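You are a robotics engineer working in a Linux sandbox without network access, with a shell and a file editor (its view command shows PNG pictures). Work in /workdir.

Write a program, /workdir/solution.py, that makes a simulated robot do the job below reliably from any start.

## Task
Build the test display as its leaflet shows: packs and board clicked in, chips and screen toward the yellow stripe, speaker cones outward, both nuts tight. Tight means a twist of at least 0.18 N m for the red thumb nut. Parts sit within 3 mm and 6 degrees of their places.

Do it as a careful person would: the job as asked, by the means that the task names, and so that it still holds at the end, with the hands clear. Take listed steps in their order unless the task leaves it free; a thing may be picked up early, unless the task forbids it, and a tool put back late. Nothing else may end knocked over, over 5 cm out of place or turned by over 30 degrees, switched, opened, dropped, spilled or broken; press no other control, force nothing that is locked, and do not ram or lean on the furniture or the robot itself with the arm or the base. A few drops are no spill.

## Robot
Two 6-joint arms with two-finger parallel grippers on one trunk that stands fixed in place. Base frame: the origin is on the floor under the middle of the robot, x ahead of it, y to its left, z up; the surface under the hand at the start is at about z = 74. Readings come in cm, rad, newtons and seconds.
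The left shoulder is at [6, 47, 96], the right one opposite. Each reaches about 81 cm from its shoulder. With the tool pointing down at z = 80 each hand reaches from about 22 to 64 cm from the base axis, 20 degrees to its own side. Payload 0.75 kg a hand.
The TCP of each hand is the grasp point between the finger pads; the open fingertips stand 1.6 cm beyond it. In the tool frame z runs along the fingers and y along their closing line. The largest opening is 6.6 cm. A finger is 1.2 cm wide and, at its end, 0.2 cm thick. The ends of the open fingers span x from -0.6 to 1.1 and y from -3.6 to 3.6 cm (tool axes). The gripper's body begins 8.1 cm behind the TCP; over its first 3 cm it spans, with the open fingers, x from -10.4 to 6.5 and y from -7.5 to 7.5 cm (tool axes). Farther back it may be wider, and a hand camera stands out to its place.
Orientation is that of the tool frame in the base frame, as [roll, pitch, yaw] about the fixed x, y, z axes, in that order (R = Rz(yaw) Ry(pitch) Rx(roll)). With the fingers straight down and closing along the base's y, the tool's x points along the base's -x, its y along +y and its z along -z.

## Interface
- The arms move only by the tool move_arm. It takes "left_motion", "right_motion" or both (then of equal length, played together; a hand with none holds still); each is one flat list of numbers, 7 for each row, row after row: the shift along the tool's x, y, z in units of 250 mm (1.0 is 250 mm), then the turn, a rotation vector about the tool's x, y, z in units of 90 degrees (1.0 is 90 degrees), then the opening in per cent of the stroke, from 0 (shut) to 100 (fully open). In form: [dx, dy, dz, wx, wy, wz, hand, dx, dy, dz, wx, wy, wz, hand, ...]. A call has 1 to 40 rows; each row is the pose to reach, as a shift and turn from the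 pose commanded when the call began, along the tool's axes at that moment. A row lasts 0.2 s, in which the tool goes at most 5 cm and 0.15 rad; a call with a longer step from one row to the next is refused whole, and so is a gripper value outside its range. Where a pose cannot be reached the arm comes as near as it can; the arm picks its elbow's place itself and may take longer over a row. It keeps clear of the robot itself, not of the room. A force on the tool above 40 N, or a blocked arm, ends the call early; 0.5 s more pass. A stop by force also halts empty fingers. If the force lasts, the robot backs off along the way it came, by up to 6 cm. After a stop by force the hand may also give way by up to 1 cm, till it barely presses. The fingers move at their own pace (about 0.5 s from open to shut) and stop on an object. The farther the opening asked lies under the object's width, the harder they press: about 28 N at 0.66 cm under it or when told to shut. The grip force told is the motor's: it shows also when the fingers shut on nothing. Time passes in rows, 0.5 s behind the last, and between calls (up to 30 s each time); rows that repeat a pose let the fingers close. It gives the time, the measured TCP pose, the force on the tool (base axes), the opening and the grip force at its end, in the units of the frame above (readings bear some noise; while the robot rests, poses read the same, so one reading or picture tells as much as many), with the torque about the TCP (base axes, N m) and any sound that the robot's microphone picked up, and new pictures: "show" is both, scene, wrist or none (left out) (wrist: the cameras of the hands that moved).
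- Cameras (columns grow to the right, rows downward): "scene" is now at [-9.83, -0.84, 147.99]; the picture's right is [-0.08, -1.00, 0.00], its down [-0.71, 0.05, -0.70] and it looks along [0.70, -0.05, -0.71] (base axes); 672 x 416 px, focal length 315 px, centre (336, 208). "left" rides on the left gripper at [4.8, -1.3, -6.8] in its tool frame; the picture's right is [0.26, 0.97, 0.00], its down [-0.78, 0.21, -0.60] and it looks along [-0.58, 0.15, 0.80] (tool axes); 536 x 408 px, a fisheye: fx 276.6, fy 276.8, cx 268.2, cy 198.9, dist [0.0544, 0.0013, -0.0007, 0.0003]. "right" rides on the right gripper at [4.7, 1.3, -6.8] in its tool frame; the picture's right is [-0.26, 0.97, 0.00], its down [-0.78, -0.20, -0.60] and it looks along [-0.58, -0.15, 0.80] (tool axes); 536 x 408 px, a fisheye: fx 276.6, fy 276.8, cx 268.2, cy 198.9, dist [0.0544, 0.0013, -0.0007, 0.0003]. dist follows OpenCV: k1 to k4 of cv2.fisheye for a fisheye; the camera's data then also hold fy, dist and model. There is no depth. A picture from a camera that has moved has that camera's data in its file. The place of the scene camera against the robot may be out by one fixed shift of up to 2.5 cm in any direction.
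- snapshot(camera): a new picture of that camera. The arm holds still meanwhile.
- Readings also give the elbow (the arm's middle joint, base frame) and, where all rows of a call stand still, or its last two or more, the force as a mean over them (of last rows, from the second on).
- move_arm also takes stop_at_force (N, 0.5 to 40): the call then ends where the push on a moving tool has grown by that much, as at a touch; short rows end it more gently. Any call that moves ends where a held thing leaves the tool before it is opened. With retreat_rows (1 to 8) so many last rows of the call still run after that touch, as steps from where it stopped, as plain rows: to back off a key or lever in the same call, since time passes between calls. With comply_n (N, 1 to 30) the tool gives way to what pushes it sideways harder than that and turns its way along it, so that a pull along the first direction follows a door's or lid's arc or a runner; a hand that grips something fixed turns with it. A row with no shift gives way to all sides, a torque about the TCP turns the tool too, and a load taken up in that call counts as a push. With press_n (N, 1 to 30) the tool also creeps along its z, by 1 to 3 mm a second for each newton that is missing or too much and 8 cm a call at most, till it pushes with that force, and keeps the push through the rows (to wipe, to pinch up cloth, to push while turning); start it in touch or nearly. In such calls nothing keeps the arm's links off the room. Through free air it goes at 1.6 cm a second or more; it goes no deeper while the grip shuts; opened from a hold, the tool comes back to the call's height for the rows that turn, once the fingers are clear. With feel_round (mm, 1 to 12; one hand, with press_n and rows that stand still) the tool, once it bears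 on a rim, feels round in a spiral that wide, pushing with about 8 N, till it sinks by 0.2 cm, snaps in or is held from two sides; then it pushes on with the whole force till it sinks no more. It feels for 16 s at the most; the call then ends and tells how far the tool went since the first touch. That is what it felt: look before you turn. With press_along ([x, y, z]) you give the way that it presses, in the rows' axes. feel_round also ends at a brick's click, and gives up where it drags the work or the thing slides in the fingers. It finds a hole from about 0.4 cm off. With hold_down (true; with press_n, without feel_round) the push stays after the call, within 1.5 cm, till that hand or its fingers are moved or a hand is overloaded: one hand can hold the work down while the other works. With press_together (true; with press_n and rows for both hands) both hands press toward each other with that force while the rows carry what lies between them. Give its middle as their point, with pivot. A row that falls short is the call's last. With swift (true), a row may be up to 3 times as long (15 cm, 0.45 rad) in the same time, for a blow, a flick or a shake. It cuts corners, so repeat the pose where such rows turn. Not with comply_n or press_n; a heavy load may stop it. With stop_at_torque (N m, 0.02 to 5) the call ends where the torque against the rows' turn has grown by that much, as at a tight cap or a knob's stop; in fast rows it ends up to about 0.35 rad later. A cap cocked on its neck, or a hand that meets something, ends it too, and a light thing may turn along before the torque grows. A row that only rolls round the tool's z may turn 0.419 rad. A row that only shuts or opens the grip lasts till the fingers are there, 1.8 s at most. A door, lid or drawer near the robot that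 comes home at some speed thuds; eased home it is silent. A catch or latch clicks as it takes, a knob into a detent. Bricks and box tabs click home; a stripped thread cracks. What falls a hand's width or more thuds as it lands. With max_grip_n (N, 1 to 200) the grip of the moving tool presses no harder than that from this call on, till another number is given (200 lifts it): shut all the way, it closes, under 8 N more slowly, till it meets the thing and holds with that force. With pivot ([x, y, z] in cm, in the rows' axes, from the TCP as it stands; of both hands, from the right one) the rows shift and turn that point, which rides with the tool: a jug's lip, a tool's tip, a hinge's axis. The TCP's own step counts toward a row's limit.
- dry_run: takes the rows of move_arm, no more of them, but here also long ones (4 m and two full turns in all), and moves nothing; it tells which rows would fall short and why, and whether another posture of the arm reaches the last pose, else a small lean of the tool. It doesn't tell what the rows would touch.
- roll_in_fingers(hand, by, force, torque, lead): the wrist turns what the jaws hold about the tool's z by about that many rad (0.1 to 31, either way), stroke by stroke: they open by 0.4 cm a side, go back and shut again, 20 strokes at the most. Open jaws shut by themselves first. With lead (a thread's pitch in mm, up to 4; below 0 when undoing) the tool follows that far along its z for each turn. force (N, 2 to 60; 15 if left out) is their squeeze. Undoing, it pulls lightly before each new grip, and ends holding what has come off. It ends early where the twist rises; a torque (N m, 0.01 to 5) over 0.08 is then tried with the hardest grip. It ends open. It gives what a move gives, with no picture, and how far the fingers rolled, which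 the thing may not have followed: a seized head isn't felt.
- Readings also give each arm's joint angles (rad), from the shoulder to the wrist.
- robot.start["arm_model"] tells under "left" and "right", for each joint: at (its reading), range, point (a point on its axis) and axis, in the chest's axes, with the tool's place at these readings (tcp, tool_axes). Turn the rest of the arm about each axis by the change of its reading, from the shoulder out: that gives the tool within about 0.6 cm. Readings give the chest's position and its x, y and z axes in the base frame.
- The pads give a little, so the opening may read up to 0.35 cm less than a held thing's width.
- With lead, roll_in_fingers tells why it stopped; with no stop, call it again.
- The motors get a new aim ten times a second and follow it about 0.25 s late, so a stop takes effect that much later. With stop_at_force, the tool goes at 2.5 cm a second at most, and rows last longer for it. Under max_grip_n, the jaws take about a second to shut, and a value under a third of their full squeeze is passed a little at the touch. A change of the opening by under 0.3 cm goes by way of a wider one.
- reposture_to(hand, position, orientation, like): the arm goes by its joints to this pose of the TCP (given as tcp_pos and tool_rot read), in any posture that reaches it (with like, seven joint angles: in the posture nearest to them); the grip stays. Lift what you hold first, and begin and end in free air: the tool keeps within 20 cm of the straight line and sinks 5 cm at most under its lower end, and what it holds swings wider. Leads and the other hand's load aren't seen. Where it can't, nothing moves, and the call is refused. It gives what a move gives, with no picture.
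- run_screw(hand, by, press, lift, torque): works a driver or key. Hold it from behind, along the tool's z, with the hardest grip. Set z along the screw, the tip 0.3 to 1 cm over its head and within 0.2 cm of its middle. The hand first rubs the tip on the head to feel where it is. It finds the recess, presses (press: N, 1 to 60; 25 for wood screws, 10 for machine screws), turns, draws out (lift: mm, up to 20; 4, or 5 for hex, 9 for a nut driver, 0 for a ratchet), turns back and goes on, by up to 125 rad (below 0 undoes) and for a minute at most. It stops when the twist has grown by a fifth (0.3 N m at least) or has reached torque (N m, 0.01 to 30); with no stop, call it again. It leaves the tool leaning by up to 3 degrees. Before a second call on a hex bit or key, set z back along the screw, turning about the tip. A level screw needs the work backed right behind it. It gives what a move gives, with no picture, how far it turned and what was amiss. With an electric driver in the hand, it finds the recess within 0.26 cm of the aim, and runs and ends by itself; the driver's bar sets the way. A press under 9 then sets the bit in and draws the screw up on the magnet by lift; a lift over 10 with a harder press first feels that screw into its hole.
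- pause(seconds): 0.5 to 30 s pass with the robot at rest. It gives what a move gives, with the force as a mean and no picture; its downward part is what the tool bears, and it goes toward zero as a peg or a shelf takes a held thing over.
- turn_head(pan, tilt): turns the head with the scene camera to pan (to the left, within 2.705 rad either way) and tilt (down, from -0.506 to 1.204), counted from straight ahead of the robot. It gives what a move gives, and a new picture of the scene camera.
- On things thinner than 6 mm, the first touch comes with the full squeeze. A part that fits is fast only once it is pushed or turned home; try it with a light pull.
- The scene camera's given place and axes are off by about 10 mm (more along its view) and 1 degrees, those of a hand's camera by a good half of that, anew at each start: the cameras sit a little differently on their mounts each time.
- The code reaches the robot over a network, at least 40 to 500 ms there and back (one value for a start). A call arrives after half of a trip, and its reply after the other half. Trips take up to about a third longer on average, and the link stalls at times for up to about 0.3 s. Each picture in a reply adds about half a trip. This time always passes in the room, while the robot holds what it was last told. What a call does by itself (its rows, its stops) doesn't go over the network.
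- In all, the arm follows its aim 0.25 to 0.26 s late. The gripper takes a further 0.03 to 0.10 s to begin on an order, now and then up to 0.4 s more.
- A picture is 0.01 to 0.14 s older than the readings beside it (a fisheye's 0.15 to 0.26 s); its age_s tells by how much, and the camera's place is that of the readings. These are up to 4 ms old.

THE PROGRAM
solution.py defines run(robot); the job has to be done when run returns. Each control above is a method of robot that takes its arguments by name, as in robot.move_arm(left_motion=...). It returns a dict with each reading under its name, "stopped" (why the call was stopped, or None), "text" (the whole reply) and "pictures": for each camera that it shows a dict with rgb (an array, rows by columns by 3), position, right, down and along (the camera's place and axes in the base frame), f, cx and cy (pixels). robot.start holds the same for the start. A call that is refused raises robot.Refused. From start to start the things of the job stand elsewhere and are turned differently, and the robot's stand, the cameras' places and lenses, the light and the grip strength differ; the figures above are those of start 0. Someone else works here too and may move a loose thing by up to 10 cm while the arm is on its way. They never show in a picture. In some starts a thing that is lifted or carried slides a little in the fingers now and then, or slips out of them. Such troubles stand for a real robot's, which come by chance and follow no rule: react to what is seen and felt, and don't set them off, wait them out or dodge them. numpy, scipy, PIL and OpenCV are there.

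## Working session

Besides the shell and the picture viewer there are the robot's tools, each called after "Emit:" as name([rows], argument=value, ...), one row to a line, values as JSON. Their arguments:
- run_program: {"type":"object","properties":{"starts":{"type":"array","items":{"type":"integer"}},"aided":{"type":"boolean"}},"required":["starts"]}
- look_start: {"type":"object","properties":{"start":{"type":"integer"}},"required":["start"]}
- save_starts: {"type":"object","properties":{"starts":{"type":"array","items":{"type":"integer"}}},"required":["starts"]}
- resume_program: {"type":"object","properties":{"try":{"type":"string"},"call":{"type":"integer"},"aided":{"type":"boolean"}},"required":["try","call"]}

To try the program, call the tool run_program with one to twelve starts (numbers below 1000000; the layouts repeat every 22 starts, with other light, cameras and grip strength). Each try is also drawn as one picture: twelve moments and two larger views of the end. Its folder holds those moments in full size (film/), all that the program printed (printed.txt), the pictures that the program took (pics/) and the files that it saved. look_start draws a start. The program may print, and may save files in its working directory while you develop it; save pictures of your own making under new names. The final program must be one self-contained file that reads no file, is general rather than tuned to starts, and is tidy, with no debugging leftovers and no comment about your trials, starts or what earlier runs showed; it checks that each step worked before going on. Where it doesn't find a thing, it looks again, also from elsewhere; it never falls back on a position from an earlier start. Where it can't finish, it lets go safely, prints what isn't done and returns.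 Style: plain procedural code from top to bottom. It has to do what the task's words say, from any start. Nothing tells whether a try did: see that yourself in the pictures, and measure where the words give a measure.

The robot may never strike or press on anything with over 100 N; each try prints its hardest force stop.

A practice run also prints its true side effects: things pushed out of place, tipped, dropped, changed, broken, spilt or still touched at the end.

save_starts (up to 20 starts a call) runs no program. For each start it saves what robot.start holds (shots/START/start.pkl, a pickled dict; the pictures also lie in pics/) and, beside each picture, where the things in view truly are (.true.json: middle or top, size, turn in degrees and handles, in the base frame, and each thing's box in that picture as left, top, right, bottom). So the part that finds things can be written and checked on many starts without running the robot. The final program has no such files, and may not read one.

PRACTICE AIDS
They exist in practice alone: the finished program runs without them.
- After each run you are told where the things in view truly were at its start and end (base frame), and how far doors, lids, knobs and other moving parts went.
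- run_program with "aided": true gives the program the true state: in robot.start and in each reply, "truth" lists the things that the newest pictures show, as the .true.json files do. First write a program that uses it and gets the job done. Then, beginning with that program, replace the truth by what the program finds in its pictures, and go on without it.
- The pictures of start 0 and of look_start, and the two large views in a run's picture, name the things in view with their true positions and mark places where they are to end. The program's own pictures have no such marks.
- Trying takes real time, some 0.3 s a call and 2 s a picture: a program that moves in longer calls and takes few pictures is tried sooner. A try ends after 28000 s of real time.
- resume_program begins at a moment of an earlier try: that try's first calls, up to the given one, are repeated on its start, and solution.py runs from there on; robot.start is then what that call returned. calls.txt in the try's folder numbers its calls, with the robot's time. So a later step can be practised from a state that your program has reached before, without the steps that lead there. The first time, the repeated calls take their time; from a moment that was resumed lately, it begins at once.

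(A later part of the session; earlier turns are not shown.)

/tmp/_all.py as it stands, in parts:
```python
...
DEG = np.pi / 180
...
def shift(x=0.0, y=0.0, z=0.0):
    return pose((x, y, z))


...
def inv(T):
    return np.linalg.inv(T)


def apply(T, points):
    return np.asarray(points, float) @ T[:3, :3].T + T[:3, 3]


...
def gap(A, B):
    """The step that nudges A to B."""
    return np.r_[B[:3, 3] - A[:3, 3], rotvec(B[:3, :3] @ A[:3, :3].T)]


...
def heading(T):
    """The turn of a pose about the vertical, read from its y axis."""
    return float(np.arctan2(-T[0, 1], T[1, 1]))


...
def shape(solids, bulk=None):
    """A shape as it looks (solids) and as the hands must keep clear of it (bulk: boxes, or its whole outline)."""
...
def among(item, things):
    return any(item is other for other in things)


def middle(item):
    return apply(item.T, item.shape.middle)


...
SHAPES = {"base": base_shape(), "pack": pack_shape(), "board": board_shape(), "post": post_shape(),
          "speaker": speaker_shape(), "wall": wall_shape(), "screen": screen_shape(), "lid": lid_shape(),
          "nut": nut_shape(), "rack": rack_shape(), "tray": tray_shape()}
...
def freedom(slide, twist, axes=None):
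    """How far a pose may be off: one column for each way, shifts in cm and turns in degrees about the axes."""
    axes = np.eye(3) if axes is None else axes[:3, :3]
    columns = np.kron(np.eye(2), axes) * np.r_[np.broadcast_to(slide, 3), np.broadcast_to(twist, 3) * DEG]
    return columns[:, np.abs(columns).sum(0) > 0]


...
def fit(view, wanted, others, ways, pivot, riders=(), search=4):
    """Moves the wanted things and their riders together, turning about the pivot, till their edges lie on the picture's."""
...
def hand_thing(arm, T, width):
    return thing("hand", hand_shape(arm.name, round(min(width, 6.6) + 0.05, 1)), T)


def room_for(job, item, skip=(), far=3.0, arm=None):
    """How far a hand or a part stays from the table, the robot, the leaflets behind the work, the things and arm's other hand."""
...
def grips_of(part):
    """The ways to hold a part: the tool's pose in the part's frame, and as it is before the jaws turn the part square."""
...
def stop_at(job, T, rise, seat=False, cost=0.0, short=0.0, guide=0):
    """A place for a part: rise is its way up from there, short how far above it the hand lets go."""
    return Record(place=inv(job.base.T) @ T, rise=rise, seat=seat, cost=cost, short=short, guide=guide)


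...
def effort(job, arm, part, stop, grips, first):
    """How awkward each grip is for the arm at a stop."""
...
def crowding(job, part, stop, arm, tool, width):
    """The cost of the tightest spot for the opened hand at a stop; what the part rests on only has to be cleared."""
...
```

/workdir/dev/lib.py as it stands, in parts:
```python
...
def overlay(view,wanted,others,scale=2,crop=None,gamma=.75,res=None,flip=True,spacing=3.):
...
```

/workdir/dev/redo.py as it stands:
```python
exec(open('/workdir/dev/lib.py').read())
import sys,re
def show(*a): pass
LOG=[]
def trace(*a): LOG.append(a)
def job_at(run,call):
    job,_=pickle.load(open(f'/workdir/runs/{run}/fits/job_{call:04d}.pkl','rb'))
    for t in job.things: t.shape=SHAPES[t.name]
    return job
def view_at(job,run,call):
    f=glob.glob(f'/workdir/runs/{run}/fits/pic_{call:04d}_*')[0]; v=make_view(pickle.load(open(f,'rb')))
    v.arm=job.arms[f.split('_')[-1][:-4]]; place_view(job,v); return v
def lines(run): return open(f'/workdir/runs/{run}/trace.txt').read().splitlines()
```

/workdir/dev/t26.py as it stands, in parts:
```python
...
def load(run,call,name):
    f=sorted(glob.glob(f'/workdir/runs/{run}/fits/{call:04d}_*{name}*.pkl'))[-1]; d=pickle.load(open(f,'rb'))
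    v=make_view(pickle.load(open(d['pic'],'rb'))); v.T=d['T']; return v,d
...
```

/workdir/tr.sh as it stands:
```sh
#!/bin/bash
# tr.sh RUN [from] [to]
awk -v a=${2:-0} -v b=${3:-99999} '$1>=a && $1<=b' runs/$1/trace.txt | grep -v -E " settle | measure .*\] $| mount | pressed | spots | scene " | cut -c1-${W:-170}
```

View /workdir/v/m.png

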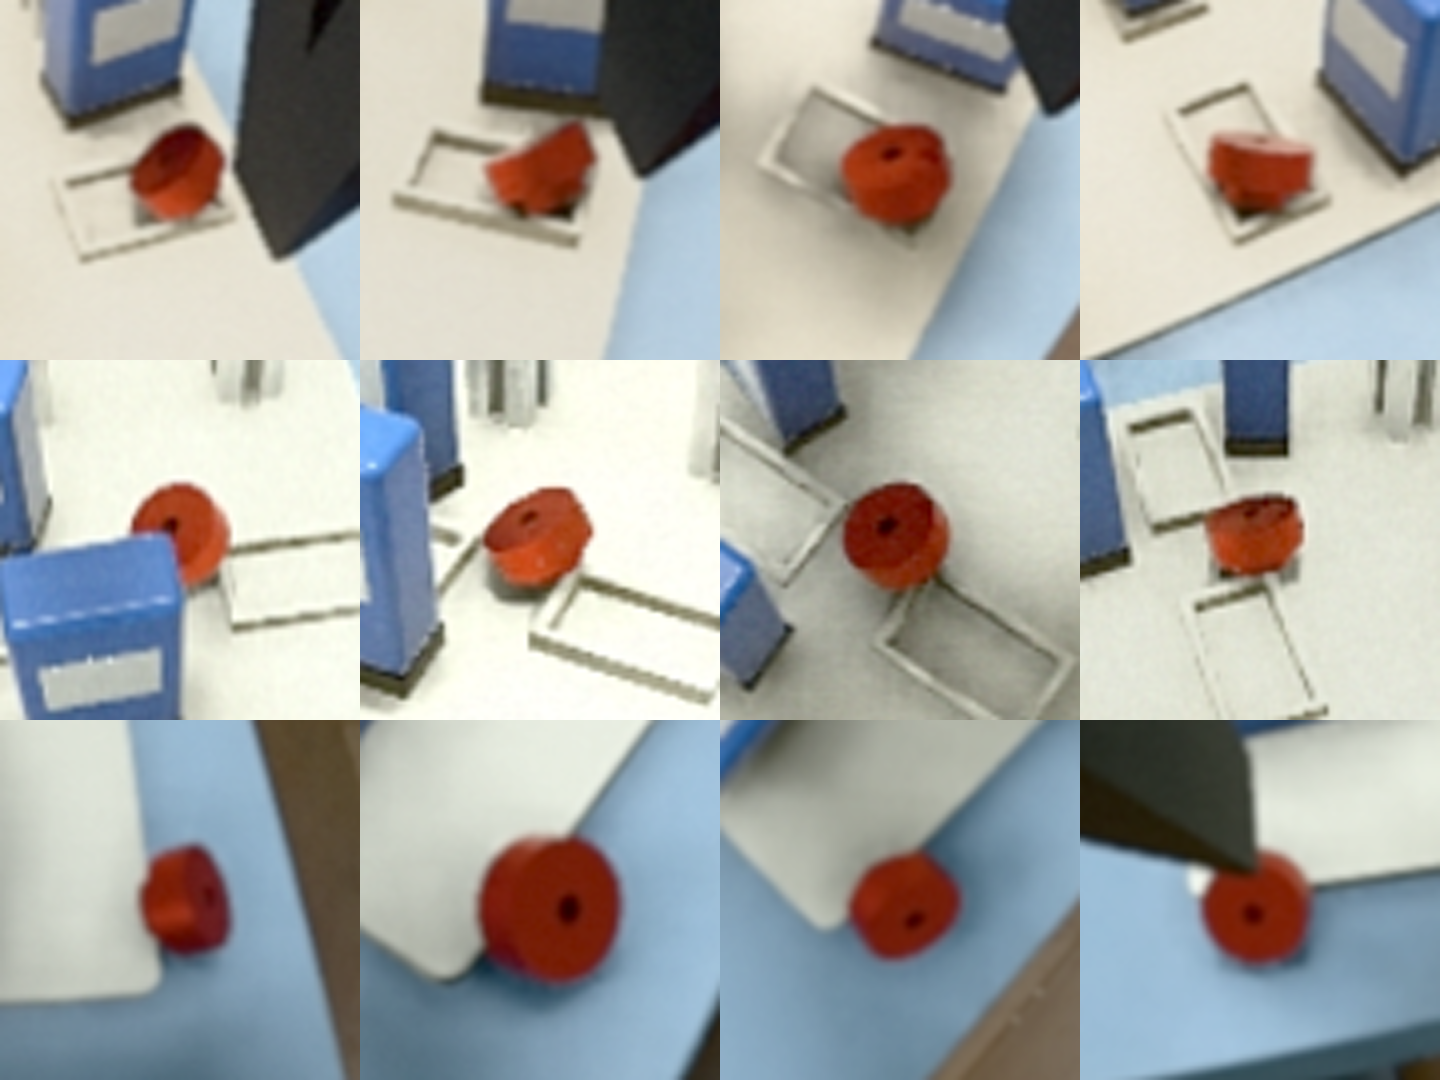

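```bash
cd /workdir && cat > /tmp/t3.py <<'EOF'
exec(open('/workdir/dev/redo.py').read())
job,_=pickle.load(open('/workdir/runs/017_start27/state_0555.pkl','rb'))
for t in job.things: t.shape=SHAPES[t.name]
nut=[t for t in job.things if t.name=='nut' and not among(t,job.seated.values())][0]
print(nut.T, middle(nut), apply(inv(job.tray.T),middle(nut)), 'lowest',apply(nut.T,nut.shape.outline)[:,2].min(), 'tray z', job.tray.T[2,3])
def test(nut):
    start=stop_at(job,nut.T,2.0); grips=grips_of(nut); arm=job.arms['right']
    e=effort(job,arm,nut,start,grips,True); out=[]
    for g,c in zip(grips,e):
        if c<np.inf:
            hand=hand_thing(arm,nut.T@g.loose,3.2); P=apply(hand.T,hand.shape.outline)
            out.append((room_for(job,hand,[nut],.7),P[:,2].min(),c,g.tilt,g.odd,heading(g.T)/DEG,crowding(job,nut,start,arm,g.loose,2.5)))
    out.sort(reverse=True)
    for o in out[:12]: print(np.round(o,2))
test(nut)
job2=job_at('017_start27',36)
views=[view_at(job_at('017_start27',n),'017_start27',n) for n in (30,32,34,36)]
ims=[]
job.things=[t for t in job.things if t.name=='nut' or t is job.tray]
for v in views:
    v.hands=v.hands[:2]
    T0=nut.T
    r=fit(v,[nut],[job.tray,v.table]+v.hands,freedom(.3,8),middle(nut),(),6); print(r.score,r.count,gap(T0,nut.T)*[10,10,10,57,57,57],middle(nut)); nut.T=T0
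    im=overlay(v,[nut,job.tray],scale=4) if 0 else None
EOF
python3 /tmp/t3.py; grep -n "def overlay" -A16 dev/lib.py
```

```text
[[  0.63  -0.7    0.33  42.09]
 [  0.39   0.65   0.65 -25.13]
 [ -0.67  -0.28   0.69  74.75]
 [  0.     0.     0.     1.  ]] [ 42.34 -24.64  75.26] [-2.27 -4.63  1.26] lowest 73.76324694224758 tray z 73.99893014707874
[ 0.07 74.67  0.14 42.    1.   40.     inf]
[   0.07   74.66    0.36  -50.      1.   -140.       inf]
[   0.06   74.66    0.39  -42.      1.   -140.       inf]
[ 0.05 74.64  0.16 50.    1.   40.     inf]
[ 0.04 74.63  0.2  35.    1.   40.     inf]
[   0.03   74.62    0.41  -58.      1.   -140.       inf]
[ 0.01 74.61  0.31 28.    1.   40.     inf]
[  -0.01   74.59    0.47  -35.      1.   -140.       inf]
[  -0.01   74.59    1.38  -90.      1.   -140.       inf]
[-0.01 74.59  0.49 21.    1.   40.     inf]
[  -0.02   74.58    0.81  -75.      1.   -140.       inf]
[-0.02 74.58  0.73 14.    1.   40.     inf]
0.7209188433669483 29.358470376850065 [ 0.17 -0.01  1.17  2.77 -2.37  2.27] [ 42.31 -24.66  75.41]
0.6689315019922475 35.77533665058682 [ 0.42 -1.85  0.74  3.93 -8.69  5.37] [ 42.25 -24.85  75.4 ]
0.845025235032028 35.312599630871986 [-0.53  1.21  2.26  4.67  0.48 -0.67] [ 42.29 -24.57  75.52]
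0.5112912386869989 16.11161878627259 [ 2.9   0.38  1.36 -2.01  0.54  0.44] [ 42.63 -24.58  75.38]
9:def overlay(view,wanted,others,scale=2,crop=None,gamma=.75,res=None,flip=True,spacing=3.):
10-    im=(255*(view.rgb/255)**gamma).astype(np.uint8)[...,::-1]
11-    im=cv2.resize(im,None,fx=scale,fy=scale,interpolation=cv2.INTER_CUBIC)
12-    m=res.marks if res is not None and hasattr(res,'marks') else edge_marks(view,wanted,others,spacing)
13-    if len(m.owner):
14-        F=np.array([i.T for i in wanted])[m.owner]; P=np.einsum('nij,nj->ni',F[:,:3,:3],m.local)+F[:,:3,3]
15-        px=(project(view,P)+.5)*scale-.5
16-        for i,p in enumerate(px):
17-            c=(0,255,0) if res is None or not hasattr(res,'quality') or res.quality[i]>.4 else (255,0,255)
18-            cv2.circle(im,tuple(int(x) for x in np.rint(p*16)),int(16*.4*min(scale,2.5)) ,c,-1,cv2.LINE_AA,4)
19-    if crop is not None:
20-        c,(w,h)=crop; c=(project(view,np.array(c))*scale)
21-        im=cv2.getRectSubPix(im,(w,h),(float(round(c[0])),float(round(c[1]))))
22-    return cv2.rotate(im,cv2.ROTATE_180) if flip and view.dist is not None else im
23-def tile(ims,cols,out='/workdir/v/m.png',labels=None):
24-    h=max(i.shape[0] for i in ims); w=max(i.shape[1] for i in ims)
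25-    ims=[cv2.copyMakeBorder(i,0,h-i.shape[0],0,w-i.shape[1],0) for i in ims]
```

```bash
cd /workdir && cat > /tmp/t3.py <<'EOF'
exec(open('/workdir/dev/redo.py').read())
job,_=pickle.load(open('/workdir/runs/017_start27/state_0555.pkl','rb'))
for t in job.things: t.shape=SHAPES[t.name]
nut=[t for t in job.things if t.name=='nut' and not among(t,job.seated.values())][0]
def test(nut):
    start=stop_at(job,nut.T,2.0); grips=grips_of(nut); arm=job.arms['right']
    e=effort(job,arm,nut,start,grips,True); out=[]
    for g,c in zip(grips,e):
        if c<np.inf:
            hand=hand_thing(arm,nut.T@g.loose,3.2); P=apply(hand.T,hand.shape.outline)
            out.append((room_for(job,hand,[nut],.7),P[:,2].min(),c,g.tilt,g.odd,heading(g.T)/DEG,crowding(job,nut,start,arm,g.loose,2.5)))
    out.sort(reverse=True)
    for o in out[:8]: print(np.round(o,2))
P=np.vstack([s.points for s in nut.shape.solids]); print(apply(nut.T,P)[:,2].min())
for dz in (.2,.2):
    nut.T=shift(z=dz)@nut.T; print(middle(nut)); test(nut)
EOF
python3 /tmp/t3.py; cat src/b_solid.py
```

```text
74.11116365778167
[ 42.34 -24.64  75.46]
[   0.27   74.86    0.36  -50.      1.   -140.      3.02]
[   0.26   74.86    0.39  -42.      1.   -140.      3.12]
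[ 0.24 74.84  0.16 50.    1.   40.    3.32]
[ 0.23 74.87  0.14 42.    1.   40.    3.5 ]
[ 0.23 74.83  0.2  35.    1.   40.    3.58]
[   0.23   74.82    0.41  -58.      1.   -140.      3.59]
[ 0.21 74.81  0.31 28.    1.   40.    3.87]
[   0.19   74.79    0.47  -35.      1.   -140.      4.13]
[ 42.34 -24.64  75.66]
[   0.37   74.98    0.81  -75.      1.   -140.      1.79]
[   0.35   75.02    0.41  -58.      1.   -140.      1.97]
[   0.34   75.06    0.37  -50.      1.   -140.      2.05]
[   0.33   74.99    1.38  -90.      1.   -140.      2.25]
[ 0.3  74.99  0.49 21.    1.   40.    2.5 ]
[   0.3    75.06    0.39  -42.      1.   -140.      2.51]
[   0.29   74.89    0.79  -21.      1.   -140.      2.71]
[   0.28   75.33    0.43  -42.      1.   -160.      2.88]

# ----------------------------------------------------------------------------------------------
# Shapes made of convex solids
# ----------------------------------------------------------------------------------------------
def solid(points, colour, edged=True):
    """The convex hull of the points, with its faces and edges."""
    points = np.asarray(points, float)
    hull = ConvexHull(points)
    planes, face = np.unique(np.round(hull.equations, 5) + 0.0, axis=0, return_inverse=True)
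    face, edges = face.ravel(), []
    for i, corners in enumerate(hull.simplices):
        for k, j in enumerate(hull.neighbors[i]):
            if edged and j > i and face[i] != face[j]:
                a, b = np.delete(corners, k)
                edges.append(np.r_[points[a], points[b], planes[face[i], :3], planes[face[j], :3]])
    return Record(points=points, planes=planes, edges=np.array(edges).reshape(-1, 12), colour=np.array(colour, float))


def box(xs, ys, zs, colour, edged=True):
    return solid(list(itertools.product(xs, ys, zs)), colour, edged)


def both(half, middle=0.0):
    return middle - half, middle + half


def disc(x, y, rings, colour, sides=12, edged=True):
    """A body of revolution about a vertical axis, from (radius, height) pairs."""
    turns = np.arange(sides) * 2 * np.pi / sides
    return solid([(x + r * np.cos(a), y + r * np.sin(a), z) for r, z in rings for a in turns], colour, edged)


def face_disc(y, z, radius, xs, colour, sides=24):
    turns = np.arange(sides) * 2 * np.pi / sides
    return solid([(x, y + radius * np.cos(a), z + radius * np.sin(a)) for x in xs for a in turns], colour)


def frame(xs, ys, inner_xs, inner_ys, zs, colour):
    return [box((xs[0], inner_xs[0]), ys, zs, colour), box((inner_xs[1], xs[1]), ys, zs, colour),
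            box(inner_xs, (ys[0], inner_ys[0]), zs, colour), box(inner_xs, (inner_ys[1], ys[1]), zs, colour)]


def pocketed(xs, ys, zs, pockets, colour):
    """A plate with rectangular pockets (xs, ys) right through it, cut into strips."""
    cuts, solids = sorted({*ys, *(y for _, pys in pockets for y in pys)}), []
    for y0, y1 in zip(cuts, cuts[1:]):
        inside = sorted(pxs for pxs, pys in pockets if pys[0] <= y0 and y1 <= pys[1])
        stops = [xs[0], *(x for pxs in inside for x in pxs), xs[1]]
        solids += [box(stops[i:i + 2], (y0, y1), zs, colour) for i in range(0, len(stops), 2)]
    return solids


def rounded(xs, ys, radius, zs, colour):
    cuts = ((0, radius), (0.3 * radius, 0.3 * radius), (radius, 0))
    return solid([(x + sx * a, y + sy * b, z) for x, sx in zip(xs, (1, -1)) for y, sy in zip(ys, (1, -1))
                  for a, b in cuts for z in zs], colour)


def edge_points(solids, spacing):
    edges = np.vstack([s.edges for s in solids])
    return np.vstack([np.linspace(e[:3], e[3:6], int(norm(e[3:6] - e[:3]) / spacing) + 2) for e in edges])


def shape(solids, bulk=None):
    """A shape as it looks (solids) and as the hands must keep clear of it (bulk: boxes, or its whole outline)."""
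    points = np.vstack([s.points for s in solids])
    low, high = points.min(0), points.max(0)
    bulk = np.array([np.c_[low, high]] if bulk is None else bulk, float)
    return Record(solids=solids, low=low, high=high, middle=(low + high) / 2, radius=norm(high - low) / 2,
                  edges=np.vstack([s.edges for s in solids]), bulk=bulk,
                  outline=edge_points([box(*b, (0, 0, 0)) for b in bulk], 0.4))


def thing(name, form, T, home=None):
    """home: the rack, tray or base that the thing stands in."""
    return Record(name=name, shape=form, T=T, home=home)


def among(item, things):
    return any(item is other for other in things)


def middle(item):
    return apply(item.T, item.shape.middle)


def carry_along(group, T):
    """Puts the group's first thing at T; the others keep their places on it."""
    move = T @ inv(group[0].T)
    for item in group:
        item.T = move @ item.T


def cast(origin, rays, things):
    """What the rays meet first: distance, index of the thing, colour and normal of the face."""
    nearness, owner = np.zeros(len(rays)), np.full(len(rays), -1)
    colour, normal = np.zeros((len(rays), 3)), np.zeros((len(rays), 3))
    for index, item in enumerate(things):
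        R, form = item.T[:3, :3], item.shape
        eye, local = (origin - item.T[:3, 3]) @ R, rays @ R
        local[np.abs(local) < 1e-9] = 1e-9
        low, high = (form.low - 1e-3 - eye) / local, (form.high + 1e-3 - eye) / local
        far = np.maximum(low, high).min(1)
        chosen = np.flatnonzero((np.minimum(low, high).max(1) < far) & (far > 0))
        if not len(chosen):
            continue
        local = local[chosen].T
        for s in form.solids:
            height = s.planes[:, :3] @ eye + s.planes[:, 3]
            front = height > 0
            if not front.any():
                continue
            closeness = (s.planes[:, :3] / -np.where(np.abs(height) < 1e-9, -1e-9, height)[:, None]) @ local
            entry = closeness[front].min(0)
            hit = np.flatnonzero(entry > np.maximum(closeness[~front].max(0, initial=0), nearness[chosen]))
            if len(hit):
                at = chosen[hit]
                nearness[at], owner[at], colour[at] = entry[hit], index, s.colour
                normal[at] = s.planes[front, :3][closeness[front][:, hit].argmin(0)] @ R.T
    return 1 / np.maximum(nearness, 1e-4), owner, colour, normal
```

```bash
cd /workdir && for a in "30 507 510" "37 485 488"; do set -- $a; awk -v a="#$2" -v b="#$3" '$1==a{p=1} $1==b{p=0} p' runs/017_start$1/log.txt | grep "^#\|tcp_pos\|tool_rot\|ft_force\|elbow\|stopped" | cut -c1-200; done; cat src/a_geom.py | sed -n 60,131p
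```

```text
#507 move_arm {} rows=[7]
left_tcp_pos: [25.48, 15.55, 91.11]
left_tool_rot: [3.14, 0.214, 1.534]
left_ft_force: [-2.2, 4.7, 0.3]
left_elbow: [10.39, 40.89, 125.61]
right_tcp_pos: [29.54, -2.67, 76.93]
right_tool_rot: [3.138, 0.049, -1.536]
right_ft_force: [-4.1, -5.4, 12.1]
right_elbow: [17.8, -25.29, 114.0]
#508 move_arm {} rows=[20]
left_tcp_pos: [25.51, 15.49, 91.17]
left_tool_rot: [3.14, 0.216, 1.534]
left_ft_force: [-1.7, 3.5, 0.7]
left_elbow: [10.4, 40.8, 125.6]
right_tcp_pos: [29.23, -2.81, 88.58]
right_tool_rot: [3.131, 0.047, -1.524]
right_ft_force: [-0.7, -0.1, -7.1]
right_elbow: [16.01, -28.71, 118.39]
#509 move_arm {} rows=[28]
left_tcp_pos: [26.68, 14.01, 93.97]
left_tool_rot: [3.089, 0.305, 1.548]
left_ft_force: [0.7, -0.9, 3.4]
left_elbow: [9.82, 41.88, 125.91]
right_tcp_pos: [29.68, -4.42, 95.22]
right_tool_rot: [3.101, -0.052, -1.515]
right_ft_force: [1.9, 4.2, 2.0]
right_elbow: [15.89, -29.31, 118.91]
stopped in row 7 (right hand): the force on the tool passed its limit at 40 N (the readings are from after the stop) (hand on the other arm); the commanded pose is now the measured one
#485 move_arm {} rows=[7]
left_tcp_pos: [25.88, 15.51, 91.64]
left_tool_rot: [3.087, 0.258, 1.499]
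left_ft_force: [-2.1, 4.0, 0.3]
left_elbow: [9.91, 41.69, 125.9]
right_tcp_pos: [30.21, -3.01, 76.92]
right_tool_rot: [-3.129, 0.011, -1.414]
right_ft_force: [-2.2, -3.6, 15.0]
right_elbow: [18.0, -25.11, 113.59]
#486 move_arm {} rows=[20]
left_tcp_pos: [25.92, 15.42, 91.65]
left_tool_rot: [3.087, 0.26, 1.497]
left_ft_force: [-2.7, 3.1, 0.7]
left_elbow: [9.91, 41.69, 125.9]
right_tcp_pos: [30.21, -3.22, 88.44]
right_tool_rot: [-3.128, 0.005, -1.417]
right_ft_force: [0.8, 2.4, -6.1]
right_elbow: [16.3, -28.3, 117.9]
#487 move_arm {} rows=[28]
left_tcp_pos: [26.39, 14.92, 92.47]
left_tool_rot: [3.068, 0.281, 1.504]
left_ft_force: [1.7, -2.5, -3.8]
left_elbow: [9.8, 41.81, 125.9]
right_tcp_pos: [30.76, -4.24, 95.71]
right_tool_rot: [3.129, -0.049, -1.421]
right_ft_force: [0.4, -0.6, 1.7]
right_elbow: [16.1, -29.19, 118.71]
stopped in row 6 (left hand): the force on the tool passed its limit at 40 N (the readings are from after the stop); the commanded pose is now the measured one
def blend(A, B, share):
    return nudge(A, gap(A, B) * share)


def norm(v):
    return float(np.linalg.norm(v))


def unit(v):
    v = np.asarray(v, float)
    return v / np.maximum(np.linalg.norm(v, axis=-1, keepdims=True), 1e-12)


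def wrap(angle, period=2 * np.pi):
    return (angle + period / 2) % period - period / 2


def heading(T):
    """The turn of a pose about the vertical, read from its y axis."""
    return float(np.arctan2(-T[0, 1], T[1, 1]))


def lean(T):
    return float(np.arccos(np.clip(T[2, 2], -1, 1)))


# ----------------------------------------------------------------------------------------------
# Arm kinematics. Joints: waist, shoulder, elbow, forearm roll, wrist pitch, wrist roll
# ----------------------------------------------------------------------------------------------
HANDS = ("left", "right")
SIDE = {"left": -1.0, "right": 1.0}
SHOULDER = {"left": np.array([6.01, 47.0, 96.01]), "right": np.array([6.01, -47.0, 96.01])}
UPPER_ARM, FOREARM, HAND_LENGTH, ELBOW_BEND = 30.58, 30.0, 19.97, 0.196
JOINT_LOW = np.array([-3.05, -1.81, 0.035, -3.05, -1.83, -3.05])
JOINT_HIGH = np.array([3.05, 1.22, 3.10, 3.05, 2.19, 3.05])
DOWN = np.diag([-1.0, 1.0, -1.0])


def forward(hand, q):
    """The tool's pose at joint angles q, and each joint's point and axis."""
    s = SIDE[hand]
    R0 = rot(EZ * s * q[0])
    elbow = SHOULDER[hand] + R0 @ rot(EY * (q[1] + ELBOW_BEND)) @ EZ * UPPER_ARM
    R2 = R0 @ rot(EY * (q[1] + q[2]))
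    wrist = elbow + R2[:, 2] * FOREARM
    R3 = R2 @ rot(EZ * s * q[3])
    R = R3 @ rot(EY * q[4]) @ rot(EZ * s * q[5])
    points = np.array([SHOULDER[hand], SHOULDER[hand], elbow, wrist, wrist, wrist])
    axes = np.array([s * EZ, R0[:, 1], R0[:, 1], s * R2[:, 2], R3[:, 1], s * R[:, 2]])
    return pose(wrist + R[:, 2] * HAND_LENGTH, R), points, axes


def jacobian(hand, q):
    T, points, axes = forward(hand, q)
    return np.vstack([np.cross(axes, T[:3, 3] - points).T, axes.T])


def inverse(hand, T):
    """Joint angles for a tool pose or a stack of them, elbow up; out of reach the arm is given stretched."""
    s = SIDE[hand]
    x, y, z = (T[..., :3, 3] - T[..., :3, 2] * HAND_LENGTH - SHOULDER[hand]).T
    azimuth = np.arctan2(y, x)
    bend = np.arccos(np.clip((x * x + y * y + z * z - UPPER_ARM ** 2 - FOREARM ** 2) / (2 * UPPER_ARM * FOREARM), -1, 1))
    upper = np.arctan2(np.hypot(x, y), z) - np.arctan2(FOREARM * np.sin(bend), UPPER_ARM + FOREARM * np.cos(bend))
    M = Rotation.from_euler("ZY", np.array([azimuth, upper + bend]).T).inv().as_matrix() @ T[..., :3, :3]
    return np.array([s * azimuth, upper - ELBOW_BEND, bend + ELBOW_BEND, s * np.arctan2(M[..., 1, 2], M[..., 0, 2]),
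                     np.arccos(np.clip(M[..., 2, 2], -1, 1)), s * np.arctan2(M[..., 2, 1], -M[..., 2, 0])]).T


def read_pose(reply, hand):
    return pose(reply[hand + "_tcp_pos"], Rotation.from_euler("xyz", reply[hand + "_tool_rot"]).as_matrix())
```

```bash
cd /workdir && ./tr.sh 017_start37 40 175 | cut -c1-190; echo; ./tr.sh 017_start29 616 645 | cut -c1-190; sed -n 654,664p runs/017_start29/trace.txt
```

```text
43 116s gripped 1.94 [-0.11 0.57 0.62 -0.26 -0.14 0.22]
44 118s lifted 1.94
50 134s hover 0 [0.37 -4.94 -1.64] grip [-1.05 0.09 -1.78 -0.09 -1.21 0.00]
52 138s hovering [-2.07 -3.48 3.97] [5.13 -9.03 -0.06] 1.94
53 140s touched [-2.17 -2.90 -0.23] [5.20 -9.02 0.05] 1.94
54 142s drawn [-0.13 -0.13 -4.02] [4.59 -8.45 0.05] 1.92
55 145s upright [0.29 1.93 -3.52] [-0.04 0.06 0.03] 1.92
56 148s heard: snap 
56 148s sunk [-0.28 0.89 -4.81] [-0.21 -0.05 -0.00] 1.92
58 151s ATTEMPT pack 0 True
62 156s RELEASED True [0.20 -1.00 -1.25 -0.97 -0.12 0.27] base [41.0 -0.14] 0.03
62 156s CHECKPOINT left pack real 305 cpu 34 rss ['192372']
62 156s plan pack 25.67 [('right', 90, 3.8, 2.4, 0.0), ('right', 50, 3.8, 0.3, 0.0), ('left', 14, 2.0, 0.0, 0)]
62 156s plan post -2.28 [('right', 14, 2.0, 0.0, 0.0)]
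62 156s MOVE right pack post right 14 False
71 185s gripped 1.92 [0.49 -1.22 -0.35 0.10 0.06 0.07]
72 187s lifted 1.92
77 197s hover 0 [1.84 -1.70 -2.87] grip [-2.74 -0.02 1.44 0.02 -1.11 0.00]
79 201s set down [-0.16 -0.91 -0.82] [-0.08 -0.03 0.14]
83 206s RELEASED True [1.17 -1.19 -0.92 -0.03 0.27 0.26] base [41.0 -0.13] -0.12
83 206s plan pack 26.10 [('right', 90, 3.8, 2.4, 0.0), ('right', 50, 3.8, 0.3, 0.0), ('right', 0, 2.0, 0.0, 0)]
83 206s MOVE right pack pack right 90 False
92 229s gripped 3.76 [-0.48 1.10 -1.85 -0.35 0.12 0.09]
93 230s lifted 3.76
98 240s hover 0 [1.56 1.03 3.40] grip [-0.55 0.01 -0.69 -0.02 0.89 0.00]
100 244s set down [0.17 0.88 -0.36] [0.28 -0.10 -0.06]
104 249s RELEASED True [0.26 0.62 -0.89 0.26 0.06 0.75] base [40.9 -0.15] -0.10
104 249s plan pack 12.29 [('right', 50, 3.8, 0.3, 0.0), ('right', 0, 2.0, 0.0, 0)]
104 249s MOVE right pack pack right 50 False
112 272s gripped 3.72 [-0.49 -0.15 -0.97 0.17 -0.10 -0.00]
113 273s lifted 3.72
118 286s measure base right 0.75 36 [-1.27 0.44 -0.32 0.00 0.12 0.11] UNSEEN
118 286s hover 0 [1.19 0.35 0.39] grip [-0.62 -0.02 0.58 0.03 0.82 -0.02]
120 290s set down [-0.44 1.57 -0.05] [0.19 0.08 0.30]
124 295s measure base right 0.00 0 [0.00 0.00 0.00 0.00 0.00 0.00] UNSEEN
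124 295s RELEASED True [0.12 0.90 -1.79 -1.04 -0.94 0.05] base [40.9 -0.16] -0.22
124 295s plan pack 4.85 [('right', 0, 2.0, 0.0, 0)]
124 295s MOVE right pack pack right 0 True
134 317s gripped 1.92 [0.43 0.34 0.49 -0.09 -0.05 0.28]
135 319s lifted 1.92
136 321s STOPPED stopped in row 8 (right hand): the held thing left the tool; the commanded pose is now the measured one
138 324s TROUBLE the right arm was stopped: stopped in row 8 (right hand): the held thing left the tool; the commanded pose is now the measured one
140 327s FIND AGAIN pack
148 341s loose pack 0.37 67.10 [41.9 -18.7 77.6] 6.50 -15.46
148 341s plan pack 4.86 [('right', 0, 2.0, 0.0, 0)]
148 341s MOVE right pack pack right 0 True
155 357s gripped 1.92 [-1.26 -0.58 -0.40 -0.01 -0.08 -0.03]
156 358s lifted 1.92
161 368s hover 0 [-0.93 -1.11 2.75] grip [1.78 -0.03 -3.65 0.03 0.49 -0.00]
162 370s hovering [-2.44 -1.79 3.67] [4.47 -9.27 -0.11] 1.92
163 372s touched [-4.44 -1.08 -1.44] [5.26 -9.33 -0.29] 1.92
164 375s drawn [-3.62 -0.59 -1.58] [4.75 -9.15 -0.12] 1.92
165 378s redrawn [-0.82 0.58 -4.09] [4.57 -8.41 -0.19] 1.92
166 380s heard: snap 
166 380s upright [-0.34 0.57 -3.81] [0.15 -0.30 -0.09] 1.92
167 384s sunk [-0.23 0.77 -3.73] [-0.14 0.11 0.09] 1.92
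169 386s ATTEMPT pack 0 True
173 392s RELEASED True [0.13 -0.49 -0.27 -0.62 -0.12 -0.24] base [40.9 -0.18] -0.19
173 392s CHECKPOINT right pack real 722 cpu 54 rss ['192372']
173 392s plan board 4.40 [('left', 7, 0.12, 0.0, 0)]
173 392s MOVE driver board board left 7 True

616 1361s RELEASED True [-0.50 -0.92 0.79 0.28 -0.50 -0.00] base [41.7 0.37] 0.29
616 1361s CHECKPOINT front left nut real 2227 cpu 90 rss ['190608']
616 1361s plan nut 5.48 [('right', 0, 2.5, 0.0, 0)]
616 1361s MOVE back right nut nut right 0 True
624 1379s gripped 2.35 [0.24 -0.17 -0.84 0.03 -0.03 -0.16]
625 1380s lifted 0.00
625 1380s TROUBLE the nut slipped out
627 1386s FIND AGAIN nut
635 1397s loose nut 0.86 23.58 [35.6 -16.3 75.2] 3.03 -154.67
635 1397s plan nut 4.86 [('right', 0, 2.5, 0.0, 0)]
635 1397s MOVE back right nut nut right 0 True
642 1412s gripped 2.41 [-0.20 0.60 0.02 -0.13 0.21 -0.05]
643 1414s lifted 2.41
616 1361s plan nut 5.48 [('right', 0, 2.5, 0.0, 0)]
616 1361s MOVE back right nut nut right 0 True
619 1370s measure nut right 0.76 57 [-0.86 -0.11 0.45 2.60 -4.02 -0.00] 
621 1374s measure nut right 0.78 93 [-0.78 -0.13 1.30 -1.78 -4.33 -0.02] 
622 1376s settle 0 [-0.09 0.06 -0.35] [-0.06 -0.11 0.12]
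623 1377s settle 0 [-0.24 0.02 0.30] [-0.04 -0.09 0.15]
624 1379s gripped 2.35 [0.24 -0.17 -0.84 0.03 -0.03 -0.16]
625 1380s lifted 0.00
625 1380s TROUBLE the nut slipped out
627 1386s FIND AGAIN nut
635 1397s loose nut 0.86 23.58 [35.6 -16.3 75.2] 3.03 -154.67
```

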